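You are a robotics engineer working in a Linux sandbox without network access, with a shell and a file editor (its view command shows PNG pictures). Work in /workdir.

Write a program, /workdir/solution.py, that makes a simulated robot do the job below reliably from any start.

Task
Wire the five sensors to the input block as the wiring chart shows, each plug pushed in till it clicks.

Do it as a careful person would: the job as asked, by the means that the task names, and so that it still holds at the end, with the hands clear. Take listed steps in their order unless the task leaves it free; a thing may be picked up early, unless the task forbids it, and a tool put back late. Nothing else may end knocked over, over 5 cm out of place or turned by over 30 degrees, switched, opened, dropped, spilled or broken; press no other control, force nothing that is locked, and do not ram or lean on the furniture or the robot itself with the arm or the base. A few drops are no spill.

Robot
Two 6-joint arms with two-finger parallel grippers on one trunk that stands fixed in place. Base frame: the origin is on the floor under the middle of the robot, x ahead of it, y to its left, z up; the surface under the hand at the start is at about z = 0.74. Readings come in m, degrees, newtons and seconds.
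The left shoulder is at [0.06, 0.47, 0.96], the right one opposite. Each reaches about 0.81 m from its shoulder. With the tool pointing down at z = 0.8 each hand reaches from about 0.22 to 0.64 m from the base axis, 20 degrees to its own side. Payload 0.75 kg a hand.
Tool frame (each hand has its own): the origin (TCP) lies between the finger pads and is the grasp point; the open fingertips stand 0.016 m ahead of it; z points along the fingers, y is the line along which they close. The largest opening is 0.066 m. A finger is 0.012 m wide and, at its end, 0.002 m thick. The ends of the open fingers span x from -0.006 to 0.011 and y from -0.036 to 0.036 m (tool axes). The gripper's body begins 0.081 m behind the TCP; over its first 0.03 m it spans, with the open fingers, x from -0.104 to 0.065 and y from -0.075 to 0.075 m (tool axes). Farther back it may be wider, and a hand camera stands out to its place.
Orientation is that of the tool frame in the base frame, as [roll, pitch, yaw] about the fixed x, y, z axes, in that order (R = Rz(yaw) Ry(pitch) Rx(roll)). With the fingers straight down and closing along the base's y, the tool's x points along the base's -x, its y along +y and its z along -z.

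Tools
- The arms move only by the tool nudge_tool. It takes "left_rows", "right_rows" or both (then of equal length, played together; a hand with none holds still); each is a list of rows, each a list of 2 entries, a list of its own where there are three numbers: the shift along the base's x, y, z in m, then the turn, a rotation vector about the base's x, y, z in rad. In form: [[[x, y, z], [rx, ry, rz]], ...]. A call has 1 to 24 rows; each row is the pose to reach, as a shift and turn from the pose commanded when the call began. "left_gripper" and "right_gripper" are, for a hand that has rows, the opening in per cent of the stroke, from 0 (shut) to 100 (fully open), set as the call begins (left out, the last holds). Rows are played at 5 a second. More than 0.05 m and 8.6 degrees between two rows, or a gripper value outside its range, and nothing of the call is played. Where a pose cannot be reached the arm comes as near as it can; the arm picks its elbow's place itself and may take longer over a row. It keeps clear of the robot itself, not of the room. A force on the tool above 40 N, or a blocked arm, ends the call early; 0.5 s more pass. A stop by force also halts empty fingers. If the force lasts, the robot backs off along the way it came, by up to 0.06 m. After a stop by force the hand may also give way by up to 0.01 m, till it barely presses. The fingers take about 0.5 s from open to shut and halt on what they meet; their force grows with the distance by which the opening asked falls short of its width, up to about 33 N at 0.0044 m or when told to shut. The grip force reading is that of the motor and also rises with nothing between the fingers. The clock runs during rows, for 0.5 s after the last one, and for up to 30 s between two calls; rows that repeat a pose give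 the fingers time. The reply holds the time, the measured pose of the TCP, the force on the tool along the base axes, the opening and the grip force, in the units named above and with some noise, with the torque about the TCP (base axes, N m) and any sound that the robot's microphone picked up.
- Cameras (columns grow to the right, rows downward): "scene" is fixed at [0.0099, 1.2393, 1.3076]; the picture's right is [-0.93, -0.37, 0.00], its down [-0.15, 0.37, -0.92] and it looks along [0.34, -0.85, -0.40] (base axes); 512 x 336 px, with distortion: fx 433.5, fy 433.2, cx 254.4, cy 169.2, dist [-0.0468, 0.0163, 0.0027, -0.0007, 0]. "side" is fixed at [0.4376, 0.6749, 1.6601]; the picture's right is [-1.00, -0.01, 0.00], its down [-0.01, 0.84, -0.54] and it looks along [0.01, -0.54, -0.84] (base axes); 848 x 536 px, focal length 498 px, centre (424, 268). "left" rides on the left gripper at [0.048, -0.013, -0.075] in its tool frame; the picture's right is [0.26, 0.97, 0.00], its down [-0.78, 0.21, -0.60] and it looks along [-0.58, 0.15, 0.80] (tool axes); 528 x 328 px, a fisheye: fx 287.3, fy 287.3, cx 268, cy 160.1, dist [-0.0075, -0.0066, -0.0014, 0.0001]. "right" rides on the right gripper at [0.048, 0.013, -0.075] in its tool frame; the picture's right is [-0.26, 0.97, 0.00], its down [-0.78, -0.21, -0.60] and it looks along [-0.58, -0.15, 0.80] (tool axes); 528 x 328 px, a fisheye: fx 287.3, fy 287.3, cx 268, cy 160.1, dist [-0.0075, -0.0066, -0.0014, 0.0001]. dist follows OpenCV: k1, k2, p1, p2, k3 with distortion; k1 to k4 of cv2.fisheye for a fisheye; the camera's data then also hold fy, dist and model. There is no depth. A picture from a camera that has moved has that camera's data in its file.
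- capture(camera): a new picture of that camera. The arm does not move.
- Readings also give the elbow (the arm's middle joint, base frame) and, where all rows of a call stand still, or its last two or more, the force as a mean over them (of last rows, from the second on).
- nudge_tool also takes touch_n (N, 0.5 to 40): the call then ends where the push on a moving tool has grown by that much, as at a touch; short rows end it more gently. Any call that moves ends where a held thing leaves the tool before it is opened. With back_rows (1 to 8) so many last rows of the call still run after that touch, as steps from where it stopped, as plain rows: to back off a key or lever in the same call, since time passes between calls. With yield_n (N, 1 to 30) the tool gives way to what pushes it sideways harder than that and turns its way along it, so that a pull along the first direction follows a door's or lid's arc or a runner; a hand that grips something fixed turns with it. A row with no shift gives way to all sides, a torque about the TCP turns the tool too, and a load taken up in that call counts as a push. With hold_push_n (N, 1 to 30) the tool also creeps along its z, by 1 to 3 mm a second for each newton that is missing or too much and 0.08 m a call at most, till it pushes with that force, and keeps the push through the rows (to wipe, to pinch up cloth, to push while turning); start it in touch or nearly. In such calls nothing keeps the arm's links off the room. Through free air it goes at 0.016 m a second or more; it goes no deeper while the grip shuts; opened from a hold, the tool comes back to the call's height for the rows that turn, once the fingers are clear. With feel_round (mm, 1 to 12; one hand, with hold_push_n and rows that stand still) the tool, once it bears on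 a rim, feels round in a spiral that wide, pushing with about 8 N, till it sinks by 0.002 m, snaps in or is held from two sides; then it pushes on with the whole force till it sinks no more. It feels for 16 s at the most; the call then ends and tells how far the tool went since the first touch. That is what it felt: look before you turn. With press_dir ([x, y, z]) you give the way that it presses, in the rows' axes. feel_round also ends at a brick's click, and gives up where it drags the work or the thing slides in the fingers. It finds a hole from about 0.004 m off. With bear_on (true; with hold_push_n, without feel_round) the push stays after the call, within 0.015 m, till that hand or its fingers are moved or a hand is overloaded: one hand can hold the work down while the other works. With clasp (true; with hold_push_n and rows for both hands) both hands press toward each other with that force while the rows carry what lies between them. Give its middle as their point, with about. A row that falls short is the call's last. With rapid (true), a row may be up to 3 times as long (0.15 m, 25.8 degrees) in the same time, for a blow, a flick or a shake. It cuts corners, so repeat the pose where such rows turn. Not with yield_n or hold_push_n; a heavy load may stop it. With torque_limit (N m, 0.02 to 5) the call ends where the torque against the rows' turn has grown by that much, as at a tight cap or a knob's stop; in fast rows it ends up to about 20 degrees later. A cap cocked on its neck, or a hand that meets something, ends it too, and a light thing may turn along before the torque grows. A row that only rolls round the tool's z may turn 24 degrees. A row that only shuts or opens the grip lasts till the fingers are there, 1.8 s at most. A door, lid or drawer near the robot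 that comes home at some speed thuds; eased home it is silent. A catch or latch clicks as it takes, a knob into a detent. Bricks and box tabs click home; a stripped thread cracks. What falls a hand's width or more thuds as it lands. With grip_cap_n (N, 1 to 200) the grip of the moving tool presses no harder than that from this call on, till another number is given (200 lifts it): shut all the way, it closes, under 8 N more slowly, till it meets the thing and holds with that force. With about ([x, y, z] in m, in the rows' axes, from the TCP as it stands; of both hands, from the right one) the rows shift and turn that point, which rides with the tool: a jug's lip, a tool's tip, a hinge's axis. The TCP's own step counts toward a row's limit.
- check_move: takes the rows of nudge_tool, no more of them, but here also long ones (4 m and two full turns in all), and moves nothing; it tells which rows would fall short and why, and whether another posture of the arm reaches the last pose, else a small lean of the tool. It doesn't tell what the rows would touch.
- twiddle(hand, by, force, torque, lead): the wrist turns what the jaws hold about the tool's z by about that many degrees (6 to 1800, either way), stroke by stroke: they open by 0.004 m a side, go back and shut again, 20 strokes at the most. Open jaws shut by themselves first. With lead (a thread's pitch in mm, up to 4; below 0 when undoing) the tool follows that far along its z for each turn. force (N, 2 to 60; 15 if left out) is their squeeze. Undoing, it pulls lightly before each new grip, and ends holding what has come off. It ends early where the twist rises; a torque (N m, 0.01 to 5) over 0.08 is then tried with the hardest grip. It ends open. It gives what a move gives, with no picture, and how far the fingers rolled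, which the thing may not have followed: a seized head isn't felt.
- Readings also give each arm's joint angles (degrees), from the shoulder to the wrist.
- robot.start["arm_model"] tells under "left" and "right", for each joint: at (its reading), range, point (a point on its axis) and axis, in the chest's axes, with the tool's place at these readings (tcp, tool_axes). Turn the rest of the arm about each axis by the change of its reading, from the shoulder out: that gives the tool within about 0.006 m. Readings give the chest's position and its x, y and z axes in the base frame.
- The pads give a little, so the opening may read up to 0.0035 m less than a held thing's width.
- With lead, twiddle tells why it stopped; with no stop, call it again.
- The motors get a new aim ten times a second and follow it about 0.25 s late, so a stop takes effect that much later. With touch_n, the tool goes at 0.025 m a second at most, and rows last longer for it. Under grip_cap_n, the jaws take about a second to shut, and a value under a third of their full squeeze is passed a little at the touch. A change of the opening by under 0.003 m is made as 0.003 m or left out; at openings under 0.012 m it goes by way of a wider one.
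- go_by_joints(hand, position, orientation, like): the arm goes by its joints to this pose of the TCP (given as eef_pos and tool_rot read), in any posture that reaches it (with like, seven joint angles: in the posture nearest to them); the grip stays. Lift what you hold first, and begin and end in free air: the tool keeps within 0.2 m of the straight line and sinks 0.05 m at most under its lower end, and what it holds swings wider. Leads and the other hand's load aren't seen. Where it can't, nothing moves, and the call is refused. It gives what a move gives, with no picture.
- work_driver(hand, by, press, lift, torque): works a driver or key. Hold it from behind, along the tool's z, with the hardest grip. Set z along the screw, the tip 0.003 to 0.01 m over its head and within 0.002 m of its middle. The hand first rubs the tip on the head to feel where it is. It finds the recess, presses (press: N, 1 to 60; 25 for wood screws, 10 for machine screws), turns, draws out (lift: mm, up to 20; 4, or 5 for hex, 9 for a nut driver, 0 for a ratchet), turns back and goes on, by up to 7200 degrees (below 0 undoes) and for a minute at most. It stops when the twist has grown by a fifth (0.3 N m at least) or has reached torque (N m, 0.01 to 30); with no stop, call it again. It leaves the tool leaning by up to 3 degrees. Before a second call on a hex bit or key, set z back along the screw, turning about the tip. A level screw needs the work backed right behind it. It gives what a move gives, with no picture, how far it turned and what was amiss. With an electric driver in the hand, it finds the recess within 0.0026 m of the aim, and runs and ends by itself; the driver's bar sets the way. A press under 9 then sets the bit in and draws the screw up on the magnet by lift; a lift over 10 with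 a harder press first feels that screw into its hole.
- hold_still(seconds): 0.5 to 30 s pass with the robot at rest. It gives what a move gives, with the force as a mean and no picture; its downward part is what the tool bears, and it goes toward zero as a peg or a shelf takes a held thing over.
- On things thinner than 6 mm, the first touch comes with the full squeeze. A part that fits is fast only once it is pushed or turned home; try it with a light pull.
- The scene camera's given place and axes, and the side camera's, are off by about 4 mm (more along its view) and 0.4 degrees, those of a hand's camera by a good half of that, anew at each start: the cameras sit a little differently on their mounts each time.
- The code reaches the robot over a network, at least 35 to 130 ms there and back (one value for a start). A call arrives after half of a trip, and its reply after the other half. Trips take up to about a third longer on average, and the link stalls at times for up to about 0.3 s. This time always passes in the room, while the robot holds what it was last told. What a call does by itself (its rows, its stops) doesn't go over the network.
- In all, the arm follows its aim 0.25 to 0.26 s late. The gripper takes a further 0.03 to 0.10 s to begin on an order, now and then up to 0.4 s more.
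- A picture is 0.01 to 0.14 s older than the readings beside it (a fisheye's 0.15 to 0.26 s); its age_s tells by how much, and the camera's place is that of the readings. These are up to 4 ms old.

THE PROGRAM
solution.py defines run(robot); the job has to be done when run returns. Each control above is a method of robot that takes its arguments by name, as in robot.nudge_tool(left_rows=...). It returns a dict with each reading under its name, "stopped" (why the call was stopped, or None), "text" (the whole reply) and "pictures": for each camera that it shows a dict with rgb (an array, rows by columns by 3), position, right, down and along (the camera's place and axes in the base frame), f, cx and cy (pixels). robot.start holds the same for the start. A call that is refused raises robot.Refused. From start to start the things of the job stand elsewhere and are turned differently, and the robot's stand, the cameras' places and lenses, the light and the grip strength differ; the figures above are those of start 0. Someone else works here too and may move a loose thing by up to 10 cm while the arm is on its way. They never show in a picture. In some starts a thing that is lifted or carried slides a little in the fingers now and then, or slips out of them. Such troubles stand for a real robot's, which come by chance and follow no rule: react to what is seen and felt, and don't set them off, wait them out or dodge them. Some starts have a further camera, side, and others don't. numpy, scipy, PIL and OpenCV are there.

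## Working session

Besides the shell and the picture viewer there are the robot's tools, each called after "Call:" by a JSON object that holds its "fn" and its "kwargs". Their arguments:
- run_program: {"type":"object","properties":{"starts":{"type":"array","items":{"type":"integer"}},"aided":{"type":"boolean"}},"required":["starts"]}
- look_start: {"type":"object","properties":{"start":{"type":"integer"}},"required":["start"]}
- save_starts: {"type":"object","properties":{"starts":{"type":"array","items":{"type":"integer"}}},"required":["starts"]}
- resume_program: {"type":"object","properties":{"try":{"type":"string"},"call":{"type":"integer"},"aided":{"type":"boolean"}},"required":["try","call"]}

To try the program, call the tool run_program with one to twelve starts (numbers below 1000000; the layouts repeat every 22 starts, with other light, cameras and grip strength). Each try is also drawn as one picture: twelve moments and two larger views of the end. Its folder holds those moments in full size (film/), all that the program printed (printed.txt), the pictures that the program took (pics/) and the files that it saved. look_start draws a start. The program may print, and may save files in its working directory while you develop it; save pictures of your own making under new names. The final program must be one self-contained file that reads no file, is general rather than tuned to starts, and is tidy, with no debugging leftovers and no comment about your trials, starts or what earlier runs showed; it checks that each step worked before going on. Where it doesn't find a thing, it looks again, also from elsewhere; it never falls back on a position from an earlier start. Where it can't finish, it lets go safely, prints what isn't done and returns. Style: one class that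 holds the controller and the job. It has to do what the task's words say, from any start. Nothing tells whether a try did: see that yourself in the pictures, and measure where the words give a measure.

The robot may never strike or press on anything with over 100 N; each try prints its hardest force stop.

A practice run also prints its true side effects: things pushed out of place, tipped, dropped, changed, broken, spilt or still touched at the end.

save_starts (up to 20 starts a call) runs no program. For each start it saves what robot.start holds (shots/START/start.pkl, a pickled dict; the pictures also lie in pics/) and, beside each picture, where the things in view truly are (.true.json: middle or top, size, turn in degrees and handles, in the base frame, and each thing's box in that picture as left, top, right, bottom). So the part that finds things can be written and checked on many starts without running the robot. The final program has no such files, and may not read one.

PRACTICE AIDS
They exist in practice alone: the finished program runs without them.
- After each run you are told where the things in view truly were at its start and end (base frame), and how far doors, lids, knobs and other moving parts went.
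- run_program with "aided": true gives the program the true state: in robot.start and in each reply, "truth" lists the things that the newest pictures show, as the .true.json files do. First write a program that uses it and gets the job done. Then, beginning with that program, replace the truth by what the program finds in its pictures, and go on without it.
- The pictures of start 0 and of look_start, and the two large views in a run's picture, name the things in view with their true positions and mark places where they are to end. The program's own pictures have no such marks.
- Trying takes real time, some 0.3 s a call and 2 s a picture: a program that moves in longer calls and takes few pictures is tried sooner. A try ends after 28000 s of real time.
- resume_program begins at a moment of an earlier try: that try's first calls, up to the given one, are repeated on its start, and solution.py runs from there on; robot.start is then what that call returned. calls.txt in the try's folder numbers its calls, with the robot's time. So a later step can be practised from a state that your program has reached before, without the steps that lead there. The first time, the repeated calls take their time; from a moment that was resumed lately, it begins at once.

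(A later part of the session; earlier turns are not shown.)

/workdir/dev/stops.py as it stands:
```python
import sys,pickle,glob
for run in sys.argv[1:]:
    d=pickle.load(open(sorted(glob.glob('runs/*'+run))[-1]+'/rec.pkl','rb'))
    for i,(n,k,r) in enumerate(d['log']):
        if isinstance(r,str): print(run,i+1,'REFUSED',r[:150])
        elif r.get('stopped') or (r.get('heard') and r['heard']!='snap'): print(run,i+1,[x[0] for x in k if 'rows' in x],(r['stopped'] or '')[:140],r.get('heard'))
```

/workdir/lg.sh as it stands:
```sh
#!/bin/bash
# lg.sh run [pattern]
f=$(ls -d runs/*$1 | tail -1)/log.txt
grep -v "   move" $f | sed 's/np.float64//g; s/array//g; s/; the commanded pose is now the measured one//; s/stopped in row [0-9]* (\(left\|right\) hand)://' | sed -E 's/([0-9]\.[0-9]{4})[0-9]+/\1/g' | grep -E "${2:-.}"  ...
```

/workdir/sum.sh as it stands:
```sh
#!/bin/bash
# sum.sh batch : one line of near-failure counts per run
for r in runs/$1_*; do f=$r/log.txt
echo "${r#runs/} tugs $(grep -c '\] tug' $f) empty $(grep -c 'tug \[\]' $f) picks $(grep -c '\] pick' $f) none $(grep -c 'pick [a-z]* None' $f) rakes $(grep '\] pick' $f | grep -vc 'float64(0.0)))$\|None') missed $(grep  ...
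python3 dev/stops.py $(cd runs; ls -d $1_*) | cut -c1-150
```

Call:
{"fn": "run_program", "kwargs": {"starts": [301,303,306,307,308,309,310,312,313,314,315,316]}}

```text
start 301: the program ran to its end; ended at 609 s after 395 calls; force stops 0; side effects: none; picture: runs/031_start301/film.png
truly, at the start (base frame, m): sensor lead middle [0.32, -0.047, 0.743]; sensor plug middle [0.312, 0.287, 0.746], turned 1.0 degrees; sensor plug middle [0.34, -0.38, 0.747], turned -160.0 degrees; sensor lead middle [0.392, 0.13, 0.743]; sensor plug middle [0.447, 0.457, 0.747], turned 171.0 degrees; sensor plug middle [0.353, -0.199, 0.747], turned -9.0 degrees; sensor lead middle [0.455, -0.084, 0.743]; sensor plug middle [0.48, 0.25, 0.747], turned 179.0 degrees; sensor plug middle [0.429, -0.418, 0.747], turned 176.0 degrees; sensor lead middle [0.419, 0.031, 0.743]; sensor plug middle [0.403, 0.363, 0.748], turned -156.0 degrees; sensor plug middle [0.414, -0.301, 0.747], turned 0.0 degrees; sensor lead middle [0.367, -0.144, 0.743]; sensor plug middle [0.449, 0.178, 0.747], turned -24.0 degrees; sensor plug middle [0.302, -0.471, 0.747], turned 169.0 degrees
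truly, at the end (base frame, m): sensor lead middle [0.394, -0.045, 0.759]; sensor plug middle [0.499, 0.193, 0.789], turned 84.0 degrees; sensor plug middle [0.5, -0.31, 0.789], turned 95.0 degrees; sensor lead middle [0.392, 0.042, 0.758]; sensor plug middle [0.5, 0.142, 0.79], turned -86.0 degrees; sensor plug middle [0.5, -0.184, 0.79], turned -110.0 degrees; sensor lead middle [0.361, 0.05, 0.756]; sensor plug middle [0.5, 0.245, 0.79], turned 87.0 degrees; sensor plug middle [0.499, -0.1, 0.789], turned 123.0 degrees; sensor lead middle [0.397, 0.039, 0.758]; sensor plug middle [0.5, 0.297, 0.79], turned -86.0 degrees; sensor plug middle [0.5, -0.226, 0.79], turned -92.0 degrees; sensor lead middle [0.4, 0.084, 0.758]; sensor plug middle [0.5, 0.349, 0.79], turned -88.0 degrees; sensor plug middle [0.499, -0.142, 0.789], turned -95.0 degrees

start 303: the program ran to its end; ended at 561 s after 386 calls; force stops 0; side effects: none; picture: runs/031_start303/film.png
truly, at the start (base frame, m): sensor lead middle [0.248, 0.044, 0.743]; sensor plug middle [0.246, 0.379, 0.747], turned 0.0 degrees; sensor plug middle [0.249, -0.291, 0.747], turned -179.0 degrees; sensor lead middle [0.282, 0.121, 0.743]; sensor plug middle [0.289, 0.456, 0.747], turned 179.0 degrees; sensor plug middle [0.275, -0.214, 0.747], turned 179.0 degrees; sensor lead middle [0.337, -0.005, 0.743]; sensor plug middle [0.343, 0.33, 0.747], turned -178.0 degrees; sensor plug middle [0.331, -0.34, 0.747], turned 179.0 degrees; sensor lead middle [0.409, 0.153, 0.743]; sensor plug middle [0.436, 0.48, 0.746], turned -7.0 degrees; sensor plug middle [0.364, -0.168, 0.747], turned 159.0 degrees; sensor lead middle [0.401, 0.026, 0.745]; sensor plug middle [0.403, 0.356, 0.746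], turned -8.0 degrees; sensor plug middle [0.369, -0.303, 0.746], turned 174.0 degrees
truly, at the end (base frame, m): sensor lead middle [0.337, -0.009, 0.761]; sensor plug middle [0.45, 0.243, 0.79], turned -90.0 degrees; sensor plug middle [0.45, -0.26, 0.791], turned -85.0 degrees; sensor lead middle [0.343, 0.086, 0.763]; sensor plug middle [0.45, 0.347, 0.79], turned 43.0 degrees; sensor plug middle [0.45, -0.175, 0.79], turned -90.0 degrees; sensor lead middle [0.325, 0.059, 0.755]; sensor plug middle [0.45, 0.191, 0.79], turned -88.0 degrees; sensor plug middle [0.45, -0.134, 0.789], turned -94.0 degrees; sensor lead middle [0.362, 0.175, 0.757]; sensor plug middle [0.449, 0.295, 0.791], turned -94.0 degrees; sensor plug middle [0.45, -0.05, 0.79], turned -92.0 degrees; sensor lead middle [0.344, 0.138, 0.759]; sensor plug middle [0.449, 0.398, 0.789], turned -84.0 degrees; sensor plug middle [0.45, -0.092, 0.79], turned -91.0 degrees

start 306: the program ran to its end; ended at 761 s after 494 calls; force stops 0; side effects: none; picture: runs/031_start306/film.png
truly, at the start (base frame, m): sensor lead middle [0.489, 0.019, 0.743]; sensor plug middle [0.532, 0.347, 0.746], turned -9.0 degrees; sensor plug middle [0.432, -0.3, 0.747], turned -173.0 degrees; sensor lead middle [0.378, 0.05, 0.743]; sensor plug middle [0.387, 0.385, 0.747], turned 179.0 degrees; sensor plug middle [0.373, -0.285, 0.747], turned -179.0 degrees; sensor lead middle [0.409, 0.123, 0.744]; sensor plug middle [0.415, 0.456, 0.746], turned 177.0 degrees; sensor plug middle [0.484, -0.189, 0.747], turned 33.0 degrees; sensor lead middle [0.468, 0.183, 0.743]; sensor plug middle [0.458, 0.518, 0.747], turned 2.0 degrees; sensor plug middle [0.492, -0.15, 0.747], turned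 -171.0 degrees; sensor lead middle [0.519, 0.09, 0.744]; sensor plug middle [0.498, 0.402, 0.746], turned 161.0 degrees; sensor plug middle [0.529, -0.232, 0.746], turned 1.0 degrees
truly, at the end (base frame, m): sensor lead middle [0.423, 0.148, 0.757]; sensor plug middle [0.55, 0.345, 0.79], turned -87.0 degrees; sensor plug middle [0.55, 0.0, 0.79], turned -89.0 degrees; sensor lead middle [0.436, 0.044, 0.762]; sensor plug middle [0.55, 0.293, 0.79], turned -82.0 degrees; sensor plug middle [0.55, -0.21, 0.79], turned -89.0 degrees; sensor lead middle [0.446, 0.135, 0.762]; sensor plug middle [0.55, 0.397, 0.79], turned -90.0 degrees; sensor plug middle [0.55, -0.126, 0.79], turned -93.0 degrees; sensor lead middle [0.419, 0.129, 0.756]; sensor plug middle [0.55, 0.241, 0.79], turned -88.0 degrees; sensor plug middle [0.55, -0.084, 0.79], turned -92.0 degrees; sensor lead middle [0.445, 0.2, 0.761]; sensor plug middle [0.55, 0.449, 0.79], turned -89.0 degrees; sensor plug middle [0.55, -0.042, 0.79], turned -93.0 degrees
[156] LAY DOWN left [0.385 0.462 0.765]
[175] stray left [0.385 0.463 0.747] [0.385 0.47  0.747]
[215] NO CLICK right rim
[226] NO CLICK right rim
[436] NO CLICK right stuck
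[438] LAY DOWN right [ 0.415 -0.229  0.765]
[449] stray right [ 0.412 -0.231  0.747] [ 0.411 -0.221  0.747]

start 307: the program ran to its end; ended at 680 s after 431 calls; force stops 2, the hardest at 40 N; side effects: none; picture: runs/031_start307/film.png
truly, at the start (base frame, m): sensor lead middle [0.419, 0.118, 0.743]; sensor plug middle [0.401, 0.452, 0.747], turned 3.0 degrees; sensor plug middle [0.436, -0.216, 0.747], turned -176.0 degrees; sensor lead middle [0.536, 0.233, 0.743]; sensor plug middle [0.488, 0.561, 0.746], turned -179.0 degrees; sensor plug middle [0.601, -0.095, 0.746], turned 8.0 degrees; sensor lead middle [0.486, 0.155, 0.743]; sensor plug middle [0.48, 0.49, 0.747], turned 0.0 degrees; sensor plug middle [0.49, -0.18, 0.747], turned -179.0 degrees; sensor lead middle [0.526, 0.193, 0.744]; sensor plug middle [0.521, 0.527, 0.746], turned -176.0 degrees; sensor plug middle [0.521, -0.141, 0.746], turned -1.0 degrees; sensor lead middle [0.562, 0.098, 0.744]; sensor plug middle [0.582, 0.432, 0.746], turned 180.0 degrees; sensor plug middle [0.543, -0.236, 0.746], turned -3.0 degrees
truly, at the end (base frame, m): sensor lead middle [0.483, 0.097, 0.764]; sensor plug middle [0.6, 0.343, 0.79], turned -76.0 degrees; sensor plug middle [0.599, -0.16, 0.789], turned -117.0 degrees; sensor lead middle [0.486, 0.247, 0.758]; sensor plug middle [0.6, 0.499, 0.79], turned 34.0 degrees; sensor plug middle [0.6, 0.008, 0.789], turned -92.0 degrees; sensor lead middle [0.499, 0.193, 0.758]; sensor plug middle [0.6, 0.447, 0.79], turned 46.0 degrees; sensor plug middle [0.6, -0.076, 0.79], turned -94.0 degrees; sensor lead middle [0.474, 0.149, 0.757]; sensor plug middle [0.6, 0.291, 0.79], turned 89.0 degrees; sensor plug middle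 [0.6, -0.034, 0.79], turned -116.0 degrees; sensor lead middle [0.468, 0.189, 0.76]; sensor plug middle [0.6, 0.395, 0.79], turned 89.0 degrees; sensor plug middle [0.599, 0.05, 0.789], turned -94.0 degrees
[74] LAY DOWN right [ 0.47  -0.218  0.765]
[85] stray right [ 0.47  -0.218  0.747] [ 0.469 -0.22   0.747]
[167] LAY DOWN right [ 0.455 -0.158  0.765]
[178] stray right [ 0.454 -0.158  0.747] [ 0.449 -0.162  0.747]

start 308: the program ran to its end; ended at 657 s after 425 calls; force stops 0; side effects: none; picture: runs/031_start308/film.png
truly, at the start (base frame, m): sensor lead middle [0.353, 0.096, 0.744]; sensor plug middle [0.396, 0.426, 0.746], turned 170.0 degrees; sensor plug middle [0.34, -0.238, 0.746], turned -2.0 degrees; sensor lead middle [0.368, 0.173, 0.743]; sensor plug middle [0.346, 0.498, 0.747], turned -11.0 degrees; sensor plug middle [0.387, -0.158, 0.747], turned -176.0 degrees; sensor lead middle [0.484, 0.014, 0.743]; sensor plug middle [0.526, 0.346, 0.747], turned 175.0 degrees; sensor plug middle [0.429, -0.316, 0.747], turned 172.0 degrees; sensor lead middle [0.405, 0.098, 0.743]; sensor plug middle [0.411, 0.432, 0.747], turned 178.0 degrees; sensor plug middle [0.399, -0.237, 0.747], turned -3.0 degrees; sensor lead middle [0.453, 0.078, 0.744]; sensor plug middle [0.449, 0.412, 0.746], turned 2.0 degrees; sensor plug middle [0.51, -0.242, 0.747], turned -145.0 degrees
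truly, at the end (base frame, m): sensor lead middle [0.444, 0.134, 0.765]; sensor plug middle [0.549, 0.397, 0.789], turned 87.0 degrees; sensor plug middle [0.55, -0.125, 0.789], turned 94.0 degrees; sensor lead middle [0.412, 0.072, 0.757]; sensor plug middle [0.55, 0.241, 0.79], turned -67.0 degrees; sensor plug middle [0.549, -0.084, 0.79], turned -103.0 degrees; sensor lead middle [0.46, 0.132, 0.756]; sensor plug middle [0.549, 0.345, 0.79], turned 88.0 degrees; sensor plug middle [0.549, 0.0, 0.79], turned -90.0 degrees; sensor lead middle [0.437, 0.048, 0.761]; sensor plug middle [0.55, 0.293, 0.79], turned -84.0 degrees; sensor plug middle [0.55, -0.21, 0.79], turned 92.0 degrees; sensor lead middle [0.439, 0.199, 0.758]; sensor plug middle [0.549, 0.449, 0.789], turned -83.0 degrees; sensor plug middle [0.55, -0.042, 0.789], turned -93.0 degrees

start 309: the program ran to its end; ended at 776 s after 522 calls; force stops 3, the hardest at 40 N; side effects: none; picture: runs/031_start309/film.png
truly, at the start (base frame, m): sensor lead middle [0.251, 0.132, 0.743]; sensor plug middle [0.236, 0.467, 0.747], turned 2.0 degrees; sensor plug middle [0.266, -0.202, 0.747], turned -176.0 degrees; sensor lead middle [0.252, 0.195, 0.744]; sensor plug middle [0.281, 0.519, 0.746], turned -171.0 degrees; sensor plug middle [0.302, -0.108, 0.751], turned 32.0 degrees; sensor lead middle [0.294, 0.119, 0.745]; sensor plug middle [0.28, 0.444, 0.747], turned 8.0 degrees; sensor plug middle [0.323, -0.206, 0.746], turned 179.0 degrees; sensor lead middle [0.444, 0.195, 0.743]; sensor plug middle [0.439, 0.529, 0.747], turned 1.0 degrees; sensor plug middle [0.448, -0.14, 0.747], turned -179.0 degrees; sensor lead middle [0.334, 0.046, 0.743]; sensor plug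 middle [0.398, 0.372, 0.747], turned 169.0 degrees; sensor plug middle [0.272, -0.28, 0.747], turned -8.0 degrees; wiring chart middle [0.658, 0.099, 0.873], turned -88.0 degrees
truly, at the end (base frame, m): sensor lead middle [0.334, 0.042, 0.765]; sensor plug middle [0.45, 0.293, 0.789], turned -85.0 degrees; sensor plug middle [0.449, -0.21, 0.791], turned -84.0 degrees; sensor lead middle [0.344, 0.137, 0.769]; sensor plug middle [0.45, 0.397, 0.789], turned 87.0 degrees; sensor plug middle [0.45, -0.126, 0.79], turned 88.0 degrees; sensor lead middle [0.328, 0.073, 0.757]; sensor plug middle [0.45, 0.241, 0.789], turned -86.0 degrees; sensor plug middle [0.447, -0.084, 0.79], turned -94.0 degrees; sensor lead middle [0.308, 0.143, 0.756]; sensor plug middle [0.449, 0.345, 0.789], turned 85.0 degrees; sensor plug middle [0.45, 0.0, 0.79], turned 93.0 degrees; sensor lead middle [0.357, 0.173, 0.759]; sensor plug middle [0.449, 0.448, 0.79], turned 90.0 degrees; sensor plug middle [0.449, -0.042, 0.79], turned 98.0 degrees
[191] MISSED right 0.0105

start 310: the program ran to its end; ended at 560 s after 375 calls; force stops 0; side effects: none; picture: runs/031_start310/film.png
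truly, at the start (base frame, m): sensor lead middle [0.313, 0.132, 0.743]; sensor plug middle [0.298, 0.466, 0.747], turned 1.0 degrees; sensor plug middle [0.352, -0.198, 0.747], turned -162.0 degrees; sensor lead middle [0.345, 0.188, 0.743]; sensor plug middle [0.334, 0.522, 0.747], turned -177.0 degrees; sensor plug middle [0.357, -0.147, 0.747], turned -178.0 degrees; sensor lead middle [0.287, -0.01, 0.743]; sensor plug middle [0.278, 0.324, 0.746], turned -3.0 degrees; sensor plug middle [0.294, -0.344, 0.746], turned -179.0 degrees; sensor lead middle [0.391, 0.132, 0.743]; sensor plug middle [0.377, 0.466, 0.747], turned 2.0 degrees; sensor plug middle [0.404, -0.203, 0.747], turned -177.0 degrees; sensor lead middle [0.377, -0.001, 0.743]; sensor plug middle [0.358, 0.333, 0.747], turned -176.0 degrees; sensor plug middle [0.397, -0.336, 0.747], turned -176.0 degrees
truly, at the end (base frame, m): sensor lead middle [0.385, 0.042, 0.766]; sensor plug middle [0.5, 0.293, 0.79], turned -87.0 degrees; sensor plug middle [0.498, -0.21, 0.79], turned 84.0 degrees; sensor lead middle [0.35, 0.091, 0.757]; sensor plug middle [0.5, 0.241, 0.79], turned 18.0 degrees; sensor plug middle [0.5, -0.084, 0.79], turned 173.0 degrees; sensor lead middle [0.357, 0.141, 0.757]; sensor plug middle [0.5, 0.345, 0.789], turned -86.0 degrees; sensor plug middle [0.5, 0.0, 0.79], turned -90.0 degrees; sensor lead middle [0.395, 0.135, 0.76]; sensor plug middle [0.5, 0.397, 0.79], turned -43.0 degrees; sensor plug middle [0.5, -0.126, 0.79], turned -98.0 degrees; sensor lead middle [0.39, 0.206, 0.756]; sensor plug middle [0.499, 0.449, 0.789], turned 86.0 degrees; sensor plug middle [0.5, -0.042, 0.79], turned 91.0 degrees

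start 312: the program ran to its end; ended at 572 s after 378 calls; force stops 0; side effects: none; picture: runs/031_start312/film.png
truly, at the start (base frame, m): sensor lead middle [0.298, 0.085, 0.743]; sensor plug middle [0.299, 0.42, 0.747], turned 0.0 degrees; sensor plug middle [0.297, -0.249, 0.747], turned -179.0 degrees; sensor lead middle [0.343, 0.125, 0.743]; sensor plug middle [0.334, 0.46, 0.747], turned -178.0 degrees; sensor plug middle [0.354, -0.21, 0.747], turned -178.0 degrees; sensor lead middle [0.461, -0.033, 0.743]; sensor plug middle [0.476, 0.302, 0.747], turned 180.0 degrees; sensor plug middle [0.444, -0.367, 0.747], turned 177.0 degrees; sensor lead middle [0.397, 0.101, 0.744]; sensor plug middle [0.407, 0.43, 0.746], turned 2.0 degrees; sensor plug middle [0.436, -0.226, 0.748], turned -161.0 degrees; sensor lead middle [0.417, 0.035, 0.743]; sensor plug middle [0.442, 0.368, 0.746], turned 176.0 degrees; sensor plug middle [0.396, -0.296, 0.746], turned -16.0 degrees
truly, at the end (base frame, m): sensor lead middle [0.388, 0.0, 0.762]; sensor plug middle [0.5, 0.243, 0.79], turned -88.0 degrees; sensor plug middle [0.5, -0.26, 0.79], turned -79.0 degrees; sensor lead middle [0.395, 0.086, 0.76]; sensor plug middle [0.5, 0.347, 0.79], turned 88.0 degrees; sensor plug middle [0.5, -0.176, 0.79], turned -91.0 degrees; sensor lead middle [0.362, 0.093, 0.76]; sensor plug middle [0.499, 0.295, 0.789], turned 86.0 degrees; sensor plug middle [0.5, -0.05, 0.79], turned -115.0 degrees; sensor lead middle [0.374, 0.089, 0.759]; sensor plug middle [0.5, 0.191, 0.79], turned -90.0 degrees; sensor plug middle [0.499, -0.134, 0.79], turned -91.0 degrees; sensor lead middle [0.396, 0.138, 0.758]; sensor plug middle [0.5, 0.399, 0.79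], turned 90.0 degrees; sensor plug middle [0.5, -0.092, 0.79], turned 92.0 degrees; wiring chart middle [0.708, 0.177, 0.873], turned -81.0 degrees

start 313: the program ran to its end; ended at 1423 s after 887 calls; force stops 0; side effects: none; picture: runs/031_start313/film.png
truly, at the start (base frame, m): sensor lead middle [0.314, -0.091, 0.744]; sensor plug middle [0.319, 0.239, 0.747], turned -178.0 degrees; sensor plug middle [0.352, -0.421, 0.746], turned 6.0 degrees; sensor lead middle [0.268, 0.062, 0.743]; sensor plug middle [0.254, 0.394, 0.747], turned -176.0 degrees; sensor plug middle [0.316, -0.264, 0.747], turned -165.0 degrees; sensor lead middle [0.306, -0.013, 0.743]; sensor plug middle [0.325, 0.319, 0.746], turned -1.0 degrees; sensor plug middle [0.286, -0.344, 0.746], turned -170.0 degrees; sensor lead middle [0.388, 0.07, 0.743]; sensor plug middle [0.358, 0.397, 0.747], turned -174.0 degrees; sensor plug middle [0.437, -0.254, 0.747], turned -8.0 degrees; sensor lead middle [0.42, 0.024, 0.744]; sensor plug middle [0.441, 0.357, 0.746], turned 176.0 degrees; sensor plug middle [0.401, -0.31, 0.746], turned -3.0 degrees; wiring chart middle [0.671, -0.004, 0.873], turned -78.0 degrees
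truly, at the end (base frame, m): sensor lead middle [0.335, 0.1, 0.759]; sensor plug middle [0.45, 0.349, 0.79], turned 89.0 degrees; sensor plug middle [0.45, -0.142, 0.79], turned 92.0 degrees; sensor lead middle [0.345, 0.036, 0.762]; sensor plug middle [0.45, 0.297, 0.79], turned -87.0 degrees; sensor plug middle [0.45, -0.226, 0.79], turned -92.0 degrees; sensor lead middle [0.293, -0.021, 0.758]; sensor plug middle [0.45, 0.141, 0.79], turned -88.0 degrees; sensor plug middle [0.45, -0.184, 0.789], turned -94.0 degrees; sensor lead middle [0.356, 0.069, 0.755]; sensor plug middle [0.45, 0.245, 0.79], turned 89.0 degrees; sensor plug middle [0.45, -0.1, 0.79], turned 91.0 degrees; sensor lead middle [0.342, -0.064, 0.763]; sensor plug middle [0.45, 0.193, 0.79], turned 90.0 degrees; sensor plug middle [0.449, -0.31, 0.789], turned 91.0 degrees
[102] NO CLICK left stuck
[104] LAY DOWN left [0.29  0.35  0.765]
[115] stray left [0.29  0.351 0.747] [0.293 0.36  0.747]
[143] NO CLICK left rim
[154] NO CLICK left rim
[165] NO CLICK left rim
[176] NO CLICK left rim
[179] LAY DOWN left [0.335 0.41  0.765]
[190] stray left [0.333 0.41  0.747] [0.336 0.421 0.747]
[389] MISSED left 0.0068

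start 314: the program ran to its end; ended at 382 s after 257 calls; force stops 0; side effects: none; picture: runs/031_start314/film.png
truly, at the start (base frame, m): sensor lead middle [0.31, 0.066, 0.743]; sensor plug middle [0.309, 0.4, 0.747], turned 0.0 degrees; sensor plug middle [0.311, -0.269, 0.747], turned -179.0 degrees; sensor lead middle [0.368, 0.121, 0.743]; sensor plug middle [0.372, 0.455, 0.747], turned 180.0 degrees; sensor plug middle [0.365, -0.214, 0.747], turned 180.0 degrees; sensor lead middle [0.415, 0.014, 0.743]; sensor plug middle [0.403, 0.348, 0.747], turned -174.0 degrees; sensor plug middle [0.425, -0.321, 0.747], turned -178.0 degrees; sensor lead middle [0.464, 0.156, 0.743]; sensor plug middle [0.46, 0.49, 0.746], turned 0.0 degrees; sensor plug middle [0.47, -0.179, 0.746], turned -173.0 degrees; sensor lead middle [0.467, 0.004, 0.744]; sensor plug middle [0.45, 0.336, 0.746], turned 0.0 degrees; sensor plug middle [0.498, -0.329, 0.746], turned -177.0 degrees; wiring chart middle [0.665, 0.094, 0.873], turned -92.0 degrees
truly, at the end (base frame, m): sensor lead middle [0.275, 0.069, 0.742]; sensor plug middle [0.309, 0.393, 0.746], turned 160.0 degrees; sensor plug middle [0.314, -0.26, 0.746], turned 1.0 degrees; sensor lead middle [0.346, 0.041, 0.756]; sensor plug middle [0.499, 0.191, 0.789], turned -65.0 degrees; sensor plug middle [0.497, -0.135, 0.788], turned 107.0 degrees; sensor lead middle [0.412, 0.014, 0.743]; sensor plug middle [0.403, 0.348, 0.747], turned -2.0 degrees; sensor plug middle [0.425, -0.321, 0.747], turned -178.0 degrees; sensor lead middle [0.414, 0.15, 0.759]; sensor plug middle [0.499, 0.399, 0.79], turned 136.0 degrees; sensor plug middle [0.499, -0.092, 0.791], turned 81.0 degrees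; sensor lead middle [0.357, 0.102, 0.758]; sensor plug middle [0.5, 0.295, 0.79], turned -87.0 degrees; sensor plug middle [0.5, -0.05, 0.79], turned -89.0 degrees; wiring chart middle [0.665, 0.094, 0.873], turned -92.0 degrees
[241] NO CLICK right stuck
[242] TROUBLE a plug slipped out of the right hand
[255] stray right [ 0.455 -0.124  0.791] None
Traceback (most recent call last):
  File "/workdir/dev/main.py", line 1349, in work
    self.wire(sensor, inputs[sensor])
    ~~~~~~~~~^^^^^^^^^^^^^^^^^^^^^^^^
  File "/workdir/dev/main.py", line 1316, in wire
    self.take_other_end(*empty)
    ~~~~~~~~~~~~~~~~~~~^^^^^^^^
  File "/workdir/dev/main.py", line 1064, in take_other_end
    raise LookupError(f'a plug for the {arm.device} was not found')
LookupError: a plug for the block was not found
[255] Stopped: a plug for the block was not found.
[257] Not wired: GUARD.
[257] Not wired: DISC.
[257] Not wired: SPEED.

start 315: the program ran to its end; ended at 669 s after 428 calls; force stops 0; side effects: none; picture: runs/031_start315/film.png
truly, at the start (base frame, m): sensor lead middle [0.305, 0.037, 0.743]; sensor plug middle [0.313, 0.371, 0.747], turned -1.0 degrees; sensor plug middle [0.298, -0.298, 0.747], turned 180.0 degrees; sensor lead middle [0.345, 0.169, 0.743]; sensor plug middle [0.351, 0.503, 0.747], turned 180.0 degrees; sensor plug middle [0.342, -0.166, 0.747], turned 179.0 degrees; sensor lead middle [0.487, 0.015, 0.743]; sensor plug middle [0.476, 0.346, 0.747], turned 2.0 degrees; sensor plug middle [0.478, -0.318, 0.747], turned -180.0 degrees; sensor lead middle [0.467, 0.163, 0.743]; sensor plug middle [0.465, 0.498, 0.747], turned -1.0 degrees; sensor plug middle [0.472, -0.171, 0.747], turned -178.0 degrees; sensor lead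 middle [0.45, 0.096, 0.743]; sensor plug middle [0.441, 0.431, 0.747], turned -177.0 degrees; sensor plug middle [0.46, -0.239, 0.747], turned -178.0 degrees
truly, at the end (base frame, m): sensor lead middle [0.385, 0.043, 0.763]; sensor plug middle [0.5, 0.293, 0.79], turned -90.0 degrees; sensor plug middle [0.5, -0.21, 0.79], turned -90.0 degrees; sensor lead middle [0.395, 0.136, 0.768]; sensor plug middle [0.5, 0.397, 0.79], turned 90.0 degrees; sensor plug middle [0.499, -0.126, 0.791], turned -76.0 degrees; sensor lead middle [0.384, 0.199, 0.763]; sensor plug middle [0.499, 0.449, 0.79], turned -88.0 degrees; sensor plug middle [0.5, -0.041, 0.79], turned -101.0 degrees; sensor lead middle [0.371, 0.154, 0.757]; sensor plug middle [0.499, 0.345, 0.79], turned 87.0 degrees; sensor plug middle [0.5, 0.0, 0.79], turned -92.0 degrees; sensor lead middle [0.437, 0.112, 0.757]; sensor plug middle [0.5, 0.241, 0.79], turned 90.0 degrees; sensor plug middle [0.5, -0.084, 0.79], turned -98.0 degrees
[160] LAY DOWN left [0.331 0.574 0.765]
[171] stray left [0.331 0.574 0.747] [0.326 0.582 0.747]

start 316: the program ran to its end; ended at 657 s after 446 calls; force stops 0; side effects: none; picture: runs/031_start316/film.png
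truly, at the start (base frame, m): sensor lead middle [0.379, -0.041, 0.744]; sensor plug middle [0.367, 0.292, 0.746], turned 1.0 degrees; sensor plug middle [0.391, -0.374, 0.746], turned 176.0 degrees; sensor lead middle [0.383, 0.029, 0.745]; sensor plug middle [0.373, 0.363, 0.746], turned 1.0 degrees; sensor plug middle [0.433, -0.3, 0.746], turned -161.0 degrees; sensor lead middle [0.445, 0.021, 0.743]; sensor plug middle [0.417, 0.354, 0.746], turned 4.0 degrees; sensor plug middle [0.457, -0.31, 0.746], turned 172.0 degrees; sensor lead middle [0.457, 0.103, 0.744]; sensor plug middle [0.436, 0.436, 0.746], turned -177.0 degrees; sensor plug middle [0.493, -0.226, 0.746], turned 12.0 degrees; sensor lead middle [0.522, 0.036, 0.743]; sensor plug middle [0.518, 0.371, 0.747], turned -178.0 degrees; sensor plug middle [0.529, -0.299, 0.747], turned -179.0 degrees
truly, at the end (base frame, m): sensor lead middle [0.442, -0.009, 0.761]; sensor plug middle [0.55, 0.243, 0.79], turned -90.0 degrees; sensor plug middle [0.549, -0.26, 0.789], turned -97.0 degrees; sensor lead middle [0.444, 0.083, 0.766]; sensor plug middle [0.55, 0.347, 0.79], turned -91.0 degrees; sensor plug middle [0.549, -0.176, 0.789], turned -84.0 degrees; sensor lead middle [0.425, 0.032, 0.759]; sensor plug middle [0.549, 0.192, 0.789], turned -97.0 degrees; sensor plug middle [0.549, -0.134, 0.789], turned -84.0 degrees; sensor lead middle [0.436, 0.148, 0.757]; sensor plug middle [0.55, 0.399, 0.79], turned 89.0 degrees; sensor plug middle [0.549, -0.092, 0.789], turned 94.0 degrees; sensor lead middle [0.485, 0.095, 0.759]; sensor plug middle [0.55, 0.295, 0.79], turned 90.0 degrees; sensor plug middle [0.549, -0.05, 0.79], turned 93.0 degrees
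[114] NO CLICK right rim
[343] NO CLICK left rim
```

```bash
cd /workdir; ./sum.sh 031; echo; ./lg.sh 031_start314 "." 170 | awk '{n=substr($1,2)+0; if (n>=185) print}' | grep -v "close"
```

```text
031_start301 tugs 5 empty 0 picks 10 none 0 rakes 0 missed 0 noclick 0 lay 0 trouble 0 calib 2 rechecks 2
031_start303 tugs 5 empty 0 picks 10 none 0 rakes 1 missed 0 noclick 0 lay 0 trouble 0 calib 2 rechecks 2
031_start306 tugs 5 empty 0 picks 12 none 0 rakes 1 missed 0 noclick 3 lay 2 trouble 0 calib 2 rechecks 2
031_start307 tugs 4 empty 0 picks 12 none 0 rakes 0 missed 0 noclick 0 lay 2 trouble 0 calib 2 rechecks 2
031_start308 tugs 4 empty 0 picks 10 none 0 rakes 1 missed 0 noclick 0 lay 0 trouble 0 calib 2 rechecks 2
031_start309 tugs 15 empty 7 picks 13 none 0 rakes 3 missed 1 noclick 0 lay 0 trouble 0 calib 2 rechecks 2
031_start310 tugs 4 empty 0 picks 10 none 0 rakes 0 missed 0 noclick 0 lay 0 trouble 0 calib 2 rechecks 2
031_start312 tugs 4 empty 0 picks 10 none 0 rakes 0 missed 0 noclick 0 lay 0 trouble 0 calib 2 rechecks 2
031_start313 tugs 16 empty 10 picks 19 none 0 rakes 2 missed 1 noclick 5 lay 2 trouble 0 calib 2 rechecks 2
031_start314 tugs 3 empty 0 picks 6 none 0 rakes 0 missed 0 noclick 1 lay 0 trouble 1 calib 2 rechecks 0
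031_start315 tugs 4 empty 0 picks 11 none 0 rakes 1 missed 0 noclick 0 lay 1 trouble 0 calib 2 rechecks 2
031_start316 tugs 4 empty 0 picks 10 none 0 rakes 0 missed 0 noclick 2 lay 0 trouble 0 calib 2 rechecks 2
031_start307 126 ['r'] stopped in row 2 (right hand): the force on the tool passed its limit at 40 N (the readings are from after the stop); the comma
031_start307 354 ['r'] stopped in row 4 (right hand): the force on the tool passed its limit at 40 N (the readings are from after the stop); the comma
031_start309 101 ['r'] stopped in row 3 (right hand): the force on the tool passed its limit at 40 N (the readings are from after the stop); the comma
031_start309 304 ['r'] stopped in row 4 (right hand): the force on the tool passed its limit at 40 N (the readings are from after the stop); the comma
031_start309 309 ['r'] stopped in row 2 (right hand): the force on the tool changed by as much as was asked; the commanded pose now lies on the row's 
031_start309 314 ['r'] stopped in row 3 (right hand): the force on the tool changed by as much as was asked; the commanded pose now lies on the row's 
031_start309 351 ['r'] stopped in row 3 (right hand): the force on the tool passed its limit at 40 N (the readings are from after the stop); the comma
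031_start309 356 ['r'] stopped in row 3 (right hand): the force on the tool changed by as much as was asked; the commanded pose now lies on the row's 
031_start309 361 ['r'] stopped in row 3 (right hand): the force on the tool changed by as much as was asked; the commanded pose now lies on the row's 
031_start313 709 ['r'] stopped in row 4 (right hand): the force on the tool changed by as much as was asked; the commanded pose now lies on the row's 
031_start314 242 ['r'] stopped in row 7 (right hand): the held thing left the tool; the commanded pose is now the measured one None

[189]   lowest 0.0001 gap 0.0126 [-1. -0.  8.]
[190]   place [-0.1  0.1 10.5] ends [-0.7 -1.3]
[196] survey left [(0.307, 0.408, 91, (0.92)), (0.367, 0.434, 88, (0.92)), (0.401, 0.356, 90, (0.85))]
[196] tug [((0.0301), (0.668))]
[198] pick left (([0.3669, 0.4334, 0.747 ]), 87, (0.93)) (0.0, (0.0), (([87., 10.,  0.]), (0.024), (0.0)))
[204]   lowest -0.0001 gap 0.0126 [-4.  1.  4.]
[205]   place [-0.2 -1.  10.5] ends [-0.3 -0.6]
[207]   before 0.6465 0.06 3 [-1.  1. -6.] [-4. -5.  2.]
[208] stretch 0.6803 0.0262 [ 5. -8. -5.] [ 5. 11. -4.] 
[214] firm left [-0. -0.] 0.0126
[215] firm right [-0.  0.] 0.0126
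[216] push left 4 0.033   [-33.4  -1.3   0.6] [ 0.1 -0.2  0.1] [-8.  4.  1.]
[217] push left 4 0.0305   [-32.2  -1.3   0.8] [ 0.1 -0.  -0. ] [-6.  4.  2.]
[218] push left 4 0.028   [-28.1  -1.2  -0.2] [ 0.1  0.1 -0. ] [-7.  5.  2.]
[219] push left 4 0   [-24.4  -0.9  -0.4] [ 0.1 -0.1  0.2] [-11.   6.   3.] [0. 0. 0.] [ 4. -2. -2.]
[220] push left 4 5   [-23.9  -1.2  -0.2] [-0.  -0.5  0.2] [-14.   5.   7.] [5. 0. 0.] [ 6. -1. -6.]
[221] push left 4 10   [-21.   -0.7  -0.3] [-0.3 -0.1  0. ] [-15.   3.   2.] [10.  0.  0.] [ 7.  1. -1.]
[222] push left 4 14   [-19.7  -0.5  -0.4] [-0.3 -0.2  0.3] [-27.   7.   0.] [14.  0.  0.] [20. -3.  0.]
[223] push left 4 17   [-17.3  -0.4  -0.1] [-0.4  0.2  0.1] [-25.   6.  -0.] [17.  0.  0.] [18. -2.  1.]
[224] push left 4 20  snap [-15.4   0.1  -0.1] [-0.7  0.2  0.3] [-28.   6.   1.] [20.  0.  0.] [20. -2. -0.]
[225] push left 4 12   [-15.5  -0.1   0. ] [-0.7 -0.1  0.4] [-20.   4.   4.] [12.  0.  0.] [13.  0. -3.]
[226] try left [0.2 0.2] [ 0.6 -0.2 28.1] click 0.0157 20
[229] push right 2 0.033   [-34.5  -0.    0.1] [-0.3  0.  -0.2] [-6. -6.  1.]
[230] push right 2 0.0305   [-31.5   0.5  -0.2] [-0.2  0.1 -0.2] [-7. -6.  1.]
[231] push right 2 0.028   [-28.    0.    0.6] [-0.2  0.1 -0.2] [-7. -7.  2.]
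[232] push right 2 0   [-22.9  -0.5   0.8] [ 0.1 -0.3 -0.1] [-10.  -7.   3.] [0. 0. 0.] [ 3.  0. -2.]
[233] push right 2 5   [-22.   -0.5   0.6] [ 0.4 -0.3 -0.2] [-12.  -8.   2.] [5. 0. 0.] [ 5.  1. -0.]
[234] push right 2 10   [-20.6  -1.    0.7] [ 0.5 -0.2 -0.2] [-18.  -8.   2.] [10.  0.  0.] [10.  1. -0.]
[235] push right 2 14   [-19.7  -0.9   0.7] [ 0.4 -0.1 -0.3] [-23.  -8.   0.] [14.  0.  0.] [16.  1.  2.]
[236] push right 2 17   [-19.1  -0.9   0.6] [ 0.7 -0.1 -0.3] [-25.  -7.   2.] [17.  0.  0.] [18.  0. -1.]
[237] push right 2 20   [-18.2  -1.    0.5] [ 0.7 -0.1 -0.3] [-27.  -6.   2.] [20.  0.  0.] [20. -1. -1.]
[238] push right 2 23   [-16.   -1.2   1.1] [ 0.9  0.1 -0.3] [-28.  -5.   1.] [23.  0.  0.] [20. -1.  1.]
[239] push right 2 26   [-10.7  -1.1   2.1] [ 0.7  0.7 -0.3] [-32.  -8.  -1.] [26.  0.  0.] [24.  1.  3.]
[240] push right 2 29   [-8.8 -1.1  2.2] [ 0.1  0.7 -0.2] [-37.  -8.   2.] [29.  3.  0.] [29.  1. -0.]
[241] try right [-0.8  0.2] [-0.5  0.6 28. ] stuck 0.009 29
[241] NO CLICK right stuck
[242] TROUBLE a plug slipped out of the right hand
[242] Trying again: a plug slipped out of the right hand.
[255] survey right [(0.421, -0.313, -87, (0.92)), (0.308, -0.254, -88, (0.91))]
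[255] stray right [ 0.455 -0.124  0.791] None
[255] Stopped: a plug for the block was not found.
[257] Not wired: GUARD.
[257] Not wired: DISC.
[257] Not wired: SPEED.
```

```bash
cd /workdir; for r in runs/031_* ; do echo "${r#runs/} $(./lg.sh ${r#runs/} "firm" 170 | sed -E 's/\[[0-9]+\] firm (l|r)[a-z]* (\[.*\]).*/\1\2/; s/ +/ /g; s/\[ /[/' | tr '\n' ' ')"; echo "    $(./lg.sh ${r#runs/} "stretch" 170 | awk '{printf "%s/%s ",$3,$4}')"; done
```

```text
031_start301 l[-0. -0.] r[0. 0.] l[-0. -0.3] r[0. -0.] l[0.3 0. ] r[0. 0.] l[0. 0.] r[-0.2 0.3] l[-0.3 -0. ] r[0. 0.3] 
    0.6956/0.0287 0.6958/0.0279 0.6929/0.0291 0.6937/0.0261 
031_start303 l[0. 0.] r[0. 0.] l[0. 0.] r[-0. -0.] l[-0. -0.] r[-0.2 0.3] l[0.3 0. ] r[-0. -0.] l[-0.2 0. ] r[-0. -0.] 
    0.6784/0.0229 0.678/0.0257 0.6776/0.026 0.6803/0.021 
031_start306 l[0. 0.] r[-0.5 0.2] l[-3.8 -4.3] l[0. 0.3] r[-0. -1.] r[-0.5 -0.8] r[-0.8 -0.5] l[-0. -0.] r[0. -0.] l[-0. 0.] r[0. 0.] l[0.2 -0. ] r[0. 0.3] r[0. 0.2] 
    0.6808/0.0264 0.6766/0.014 0.6832/0.0533 0.6585/0.0028 0.6838/0.0348 0.6756/0.0239 0.6752/0.0191 
031_start307 l[-0.3 -0.3] r[0. 0.] l[0. 0.3] r[-0.3 -0. ] l[0. -0.2] r[-0.3 -0. ] l[-0.3 -0. ] r[-0.3 -0. ] l[-0.3 0. ] r[0. 0.] 
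    0.6649/0.0345 0.6529/0.0015 0.6688/0.044 0.6656/0.0302 0.654/0.0026 0.6709/0.0431 0.6628/0.0209 0.6671/0.0265 
031_start308 l[0. -0.3] r[-0.2 0.3] l[0.2 0.2] r[-0.2 0. ] l[-0. -0.] r[-0. 0.2] l[-0.3 -0. ] r[-0. -0.] l[-0. 0.] r[-0. -0.] 
    0.6834/0.0265 0.6808/0.0261 0.6837/0.0281 0.6838/0.0261 
031_start309 l[-0. -0.] r[0. 0.] l[-0.3 0. ] r[-0.3 -0. ] l[-0. -0.] r[0. 0.] l[-0. -0.] r[-0. -2.5] l[-0. -0.] r[-0. -0.] 
    0.6736/0.0256 0.678/0.0293 0.6745/0.018 0.6752/0.0218 
031_start310 l[-0. -0.] r[-0.3 -0. ] l[0. 0.] r[-0.2 0. ] l[0.3 0. ] r[0. 0.] l[0. 0.] r[0.2 0.2] l[-0. -0.] r[-0.2 0. ] 
    0.6716/0.0265 0.6713/0.0306 0.6735/0.028 0.6711/0.0288 
031_start312 l[-0. 0.2] r[-0. 0.] l[0. -0.] r[-0. 0.2] l[0.3 0. ] r[-0.3 0.2] l[-0.3 0.3] r[0. 0.] l[0. 0.] r[0. 0.3] 
    0.6787/0.0304 0.6791/0.0306 0.6783/0.0239 0.6794/0.025 
031_start313 l[-2. 0.8] r[0. 0.] l[-0.3 -0.3] r[0. 0.] l[-0.3 -0.5] l[-0.5 -0.5] l[-0.5 -0.5] l[-0.5 -0.5] l[-0.3 0. ] r[-0. 0.] l[-0. -0.3] r[0. 0.] l[0. -0.2] r[-0.5 0.3] l[-0. -0.] r[-0.2 -0.2] l[0. 0.] r[-1. -0.] 
    0.6746/0.0255 0.662/0.0036 0.6798/0.0421 0.6632/0.0033 0.6807/0.0425 0.6725/0.0246 0.6754/0.0247 0.6741/0.0219 
031_start314 l[-0. -0.] r[-0. -0.] l[0. 0.] r[0.3 0.3] l[-0. -0.] r[-0. 0.] 
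    0.6792/0.0286 0.6799/0.0271 0.6803/0.0262 
031_start315 l[-0.2 -0.2] r[0. 0.] l[-3. -1.5] l[0. 0.] r[-0.2 0. ] l[-0.3 -0. ] r[0. 0.] l[-0. -0.] r[-0.5 0. ] l[0. 0.] r[-0. 0.] 
    0.6803/0.0252 0.6781/0.0224 0.6625/-0.0012 0.6844/0.0381 0.6806/0.0362 0.6796/0.0217 
031_start316 l[-0. -0.] r[-0.3 -0. ] r[-1. -0.] l[-0. -0.] r[-0. -0.] l[-0.2 0. ] r[-1.5 -0.3] l[-0. -0.] r[-0. -0.] l[-0.3 -0. ] l[0. -0.2] r[0.2 -0. ] 
    0.6728/0.0289 0.6748/0.0305 0.6753/0.0275 0.6752/0.025 
```

```bash
cd /workdir; ./lg.sh 031_start309 "=====|tug|pick|try|MISSED|recheck|push right 2|push right 0|place" 175 | cut -c1-175
```

```text
[35] ===== AIR 1
[47] pick right (([ 0.4369, -0.1357,  0.747 ]), -88, (0.91)) (0.0, (1.47), (([-88.,  10.,  18.]), 0.019, (0.0)))
[54]   place [-2.2 -2.2 13. ] ends [-2.1 -3. ]
[61] tug [((0.0293), (0.667))]
[63] pick left (([0.439, 0.502, 0.747]), 88, (0.94)) (0.0, (1.47), (([ 88.,  10., -18.]), 0.019, (0.0)))
[70]   place [-0.4  0.3 14. ] ends [-1.9 -2.3]
[90] try left [0. 0.] [-0.8 -0.4 28.1] click 0.0157 14
[93] push right 0 0.033   [-34.2   0.7   1.3] [ 0.2  0.2 -0.1] [ -8. -12.   0.]
[94] push right 0 0.0305   [-30.4   0.1   0.6] [-0.1 -0.1  0.3] [ -6. -10.   1.]
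[95] push right 0 0.028   [-28.8   0.3   0.3] [-0.  -0.1  0.2] [ -8. -12.   1.]
[96] push right 0 0   [-24.7   0.5   0.6] [-0.2 -0.3 -0.1] [-11. -15.   3.] [0. 0. 0.] [ 3.  2. -2.]
[97] push right 0 5   [-23.1   0.1   0.3] [ 0.  -0.1 -0.2] [-15. -15.   1.] [5. 0. 0.] [ 6.  2. -1.]
[98] push right 0 10   [-21.1  -0.1   0. ] [-0.3  0.3 -0.3] [-7.  6.  4.] [10.  0.  0.] [ -1. -18.  -3.]
[99] push right 0 14   [-19.9  -0.1   0.1] [-0.5  0.2 -0.6] [-21.  -7.   2.] [14.  0.  0.] [12. -5. -1.]
[100] push right 0 17   [-18.   -0.1   0.8] [-0.5  0.5 -0.5] [-20.  -8.  -2.] [17.  0.  0.] [12. -4.  2.]
[101] push right 0 20  the force on the tool passed  snap [-15.2   0.9   1. ] [ 0.   0.6 -0.4] [ 8. 12.  4.] [20.  4.  0.] [-17. -24.  -4.]
[102] push right 0 12   [-15.4  -0.4   0.8] [-0.   0.6 -0.6] [-30. -23.  -1.] [12.  0.  0.] [21. 11.  2.]
[103] try right [0. 0.] [-0.3  0.3 28.8] click 0.0154 20
[105] ===== BEAM 2
[115] pick left (([0.3974, 0.374 , 0.747 ]), 79, (0.85)) ((0.06), (0.22), (([79., 17., -6.]), 0.019, (0.0)))
[122]   place [ 0.1 -1.  12.8] ends [0.6 0.5]
[128] tug [((0.0205), (0.671)), ((0.0073), (0.507))]
[130] pick right (([ 0.264 , -0.2556,  0.747 ]), -100, (0.93)) (0.0, (0.0), (([-100.,   10.,    0.]), (0.024), (0.0)))
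[137]   place [-0.8  2.6 10. ] ends [-2.1 -2.9]
[157] try left [-0.2 -0.2] [-0.6 -0.2 28.1] click 0.0163 17
[169] try right [-0.2  0.2] [-0.1 -0.2 28.4] click 0.0152 17
[171] ===== SPEED 3
[181] pick right (([ 0.3092, -0.0724,  0.747 ]), -103, (0.8)) ((0.4), (0.0), (([-103.,   10.,    0.]), 0.024, (0.038)))
[191] MISSED right 0.0105
[212] pick right (([ 0.3142, -0.2081,  0.747 ]), -97, (0.92)) ((0.0), (0.0), (([-97.,  10.,   0.]), (0.024), (0.0)))
[219]   place [-0.1 -0.7 10.4] ends [-1.6 -2.3]
[225] tug [((0.0241), (0.662))]
[227] pick left (([0.2807, 0.4262, 0.747 ]), 97, (0.82)) ((0.4), (0.0), (([97., 10.,  0.]), 0.024, (0.038)))
[238]   place [ 1.4  0.1 10.3] ends [-1.4 -2.1]
[258] try left [-0.5 -0.2] [-0.5 -0.3 27.5] click 0.0148 17
[261] push right 2 0.033   [-34.3   0.1  -0.5] [ 0.2  0.1 -0.1] [0. 2. 1.]
[262] push right 2 0.0305   [-32.4  -0.6  -0.7] [-0.  -0.3  0. ] [-5. -5.  3.]
[263] push right 2 0.028   [-28.6   0.4  -0.1] [ 0.1 -0.1  0. ] [-4. -6.  1.]
[264] push right 2 0   [-24.2   0.1   0. ] [ 0.2 -0.3  0.1] [-8. -8.  2.] [0. 0. 0.] [3. 3. 1.]
[265] push right 2 5   [-22.3  -0.2  -0.2] [ 0.2 -0.1 -0.1] [-8. -2.  1.] [5. 0. 0.] [ 3. -3.  1.]
[266] push right 2 10   [-20.9  -0.6  -0.2] [ 0.3  0.1 -0.2] [-12.  -2.   2.] [10.  0.  0.] [ 7. -3.  1.]
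[267] push right 2 14   [-19.5  -0.8  -0.2] [-0.2  0.1 -0.3] [-22. -11.   2.] [14.  0.  0.] [18.  6.  1.]
[268] push right 2 17   [-17.8  -1.1  -0.4] [ 0.2  0.2 -0.3] [-22.  -8.   2.] [17.  0.  0.] [17.  3.  1.]
[269] push right 2 20  snap [-15.   -1.3  -0.5] [ 0.3  0.3 -0.9] [-22.  -1.   4.] [20.  0.  0.] [18. -4. -2.]
[270] push right 2 12   [-15.   -0.8  -0.4] [ 0.3  0.1 -1. ] [-22.  -9.   4.] [12.  0.  0.] [17.  4. -1.]
[271] try right [-0.2  0. ] [-0.5 -0.1 28.6] click 0.0151 20
[273] ===== GUARD 4
[285] pick right (([ 0.362 , -0.0501,  0.747 ]), -53, (0.84)) ((0.12), (0.0), (([-53.,  10.,   0.]), (0.0217), (0.0)))
[292]   place [ 1.   0.1 10.9] ends [2.5 3.4]
[298] tug []
[303] tug [((0.0053), (0.628))]
[308] tug [((0.0074), (0.627))]
[313] tug []
[318] tug []
[332] pick right (([ 0.3647, -0.0995,  0.747 ]), -66, (0.88)) ((0.0), (0.0), (([-66.,  10.,   0.]), (0.024), (0.0)))
[339]   place [-1.9  0.2 13.7] ends [-0.1 -1.5]
[345] tug [((0.0026), (0.633))]
[350] tug []
[355] tug []
[360] tug []
[365] tug []
[379] pick right (([ 0.3593, -0.1256,  0.747 ]), -75, (0.85)) ((0.4), (0.0), (([-75.,  10.,   0.]), 0.024, (0.038)))
[390]   place [-0.8 -1.3 11.3] ends [-2.8 -1.1]
[396] tug [((0.0074), (0.654))]
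[401] tug [((0.023), (0.661))]
[403] pick left (([0.2815, 0.4776, 0.747 ]), 86, (0.93)) ((0.0), (0.0), (([86., 10.,  0.]), (0.024), (0.0)))
[410]   place [-0.8 -0.1 10.6] ends [-1.  -1.2]
[430] try left [-0.5 -0.2] [-0.4 -0.2 27.2] click 0.0163 17
[441] try right [-0.2  0. ] [ 0.1 -0.3 29.7] click 0.0126 14
[443] ===== DISC 6
[453] pick left (([0.236 , 0.4681, 0.747 ]), 93, (0.93)) (0.0, (0.57), (([93., 10., 12.]), (0.024), (0.0)))
[460]   place [-0.7  0.3 12.9] ends [-0.9 -1.2]
[463] pick right (([ 0.2547, -0.1987,  0.747 ]), -88, (0.92)) (0.0, (0.57), (([-88.,  10., -12.]), (0.024), (0.0)))
[470]   place [-0.2 -1.5 13.1] ends [-1.1 -1.4]
[490] try left [-0.5 -0.2] [-0.7 -0.5 28.4] click 0.0158 23
[504] try right [-0.2  0. ] [-0.9  1.5 29.2] click 0.0141 23
[512] recheck left [[2.19, 2.08, 0.0, 2.04, 1.32], [0.0, 1.97, 2.24, 0.0, 0.0], [1.32, 0.0, 0.0, 1.85, 1.86]]
[519] recheck right [[2.11, 2.57, 0.0, 0.0, 0.86, 1.35], [1.32, 0.0, 2.24, 1.99, 0.0, 0.0], [1.27, 2.04, 2.18, 0.0, 1.05, 2.13]]
```

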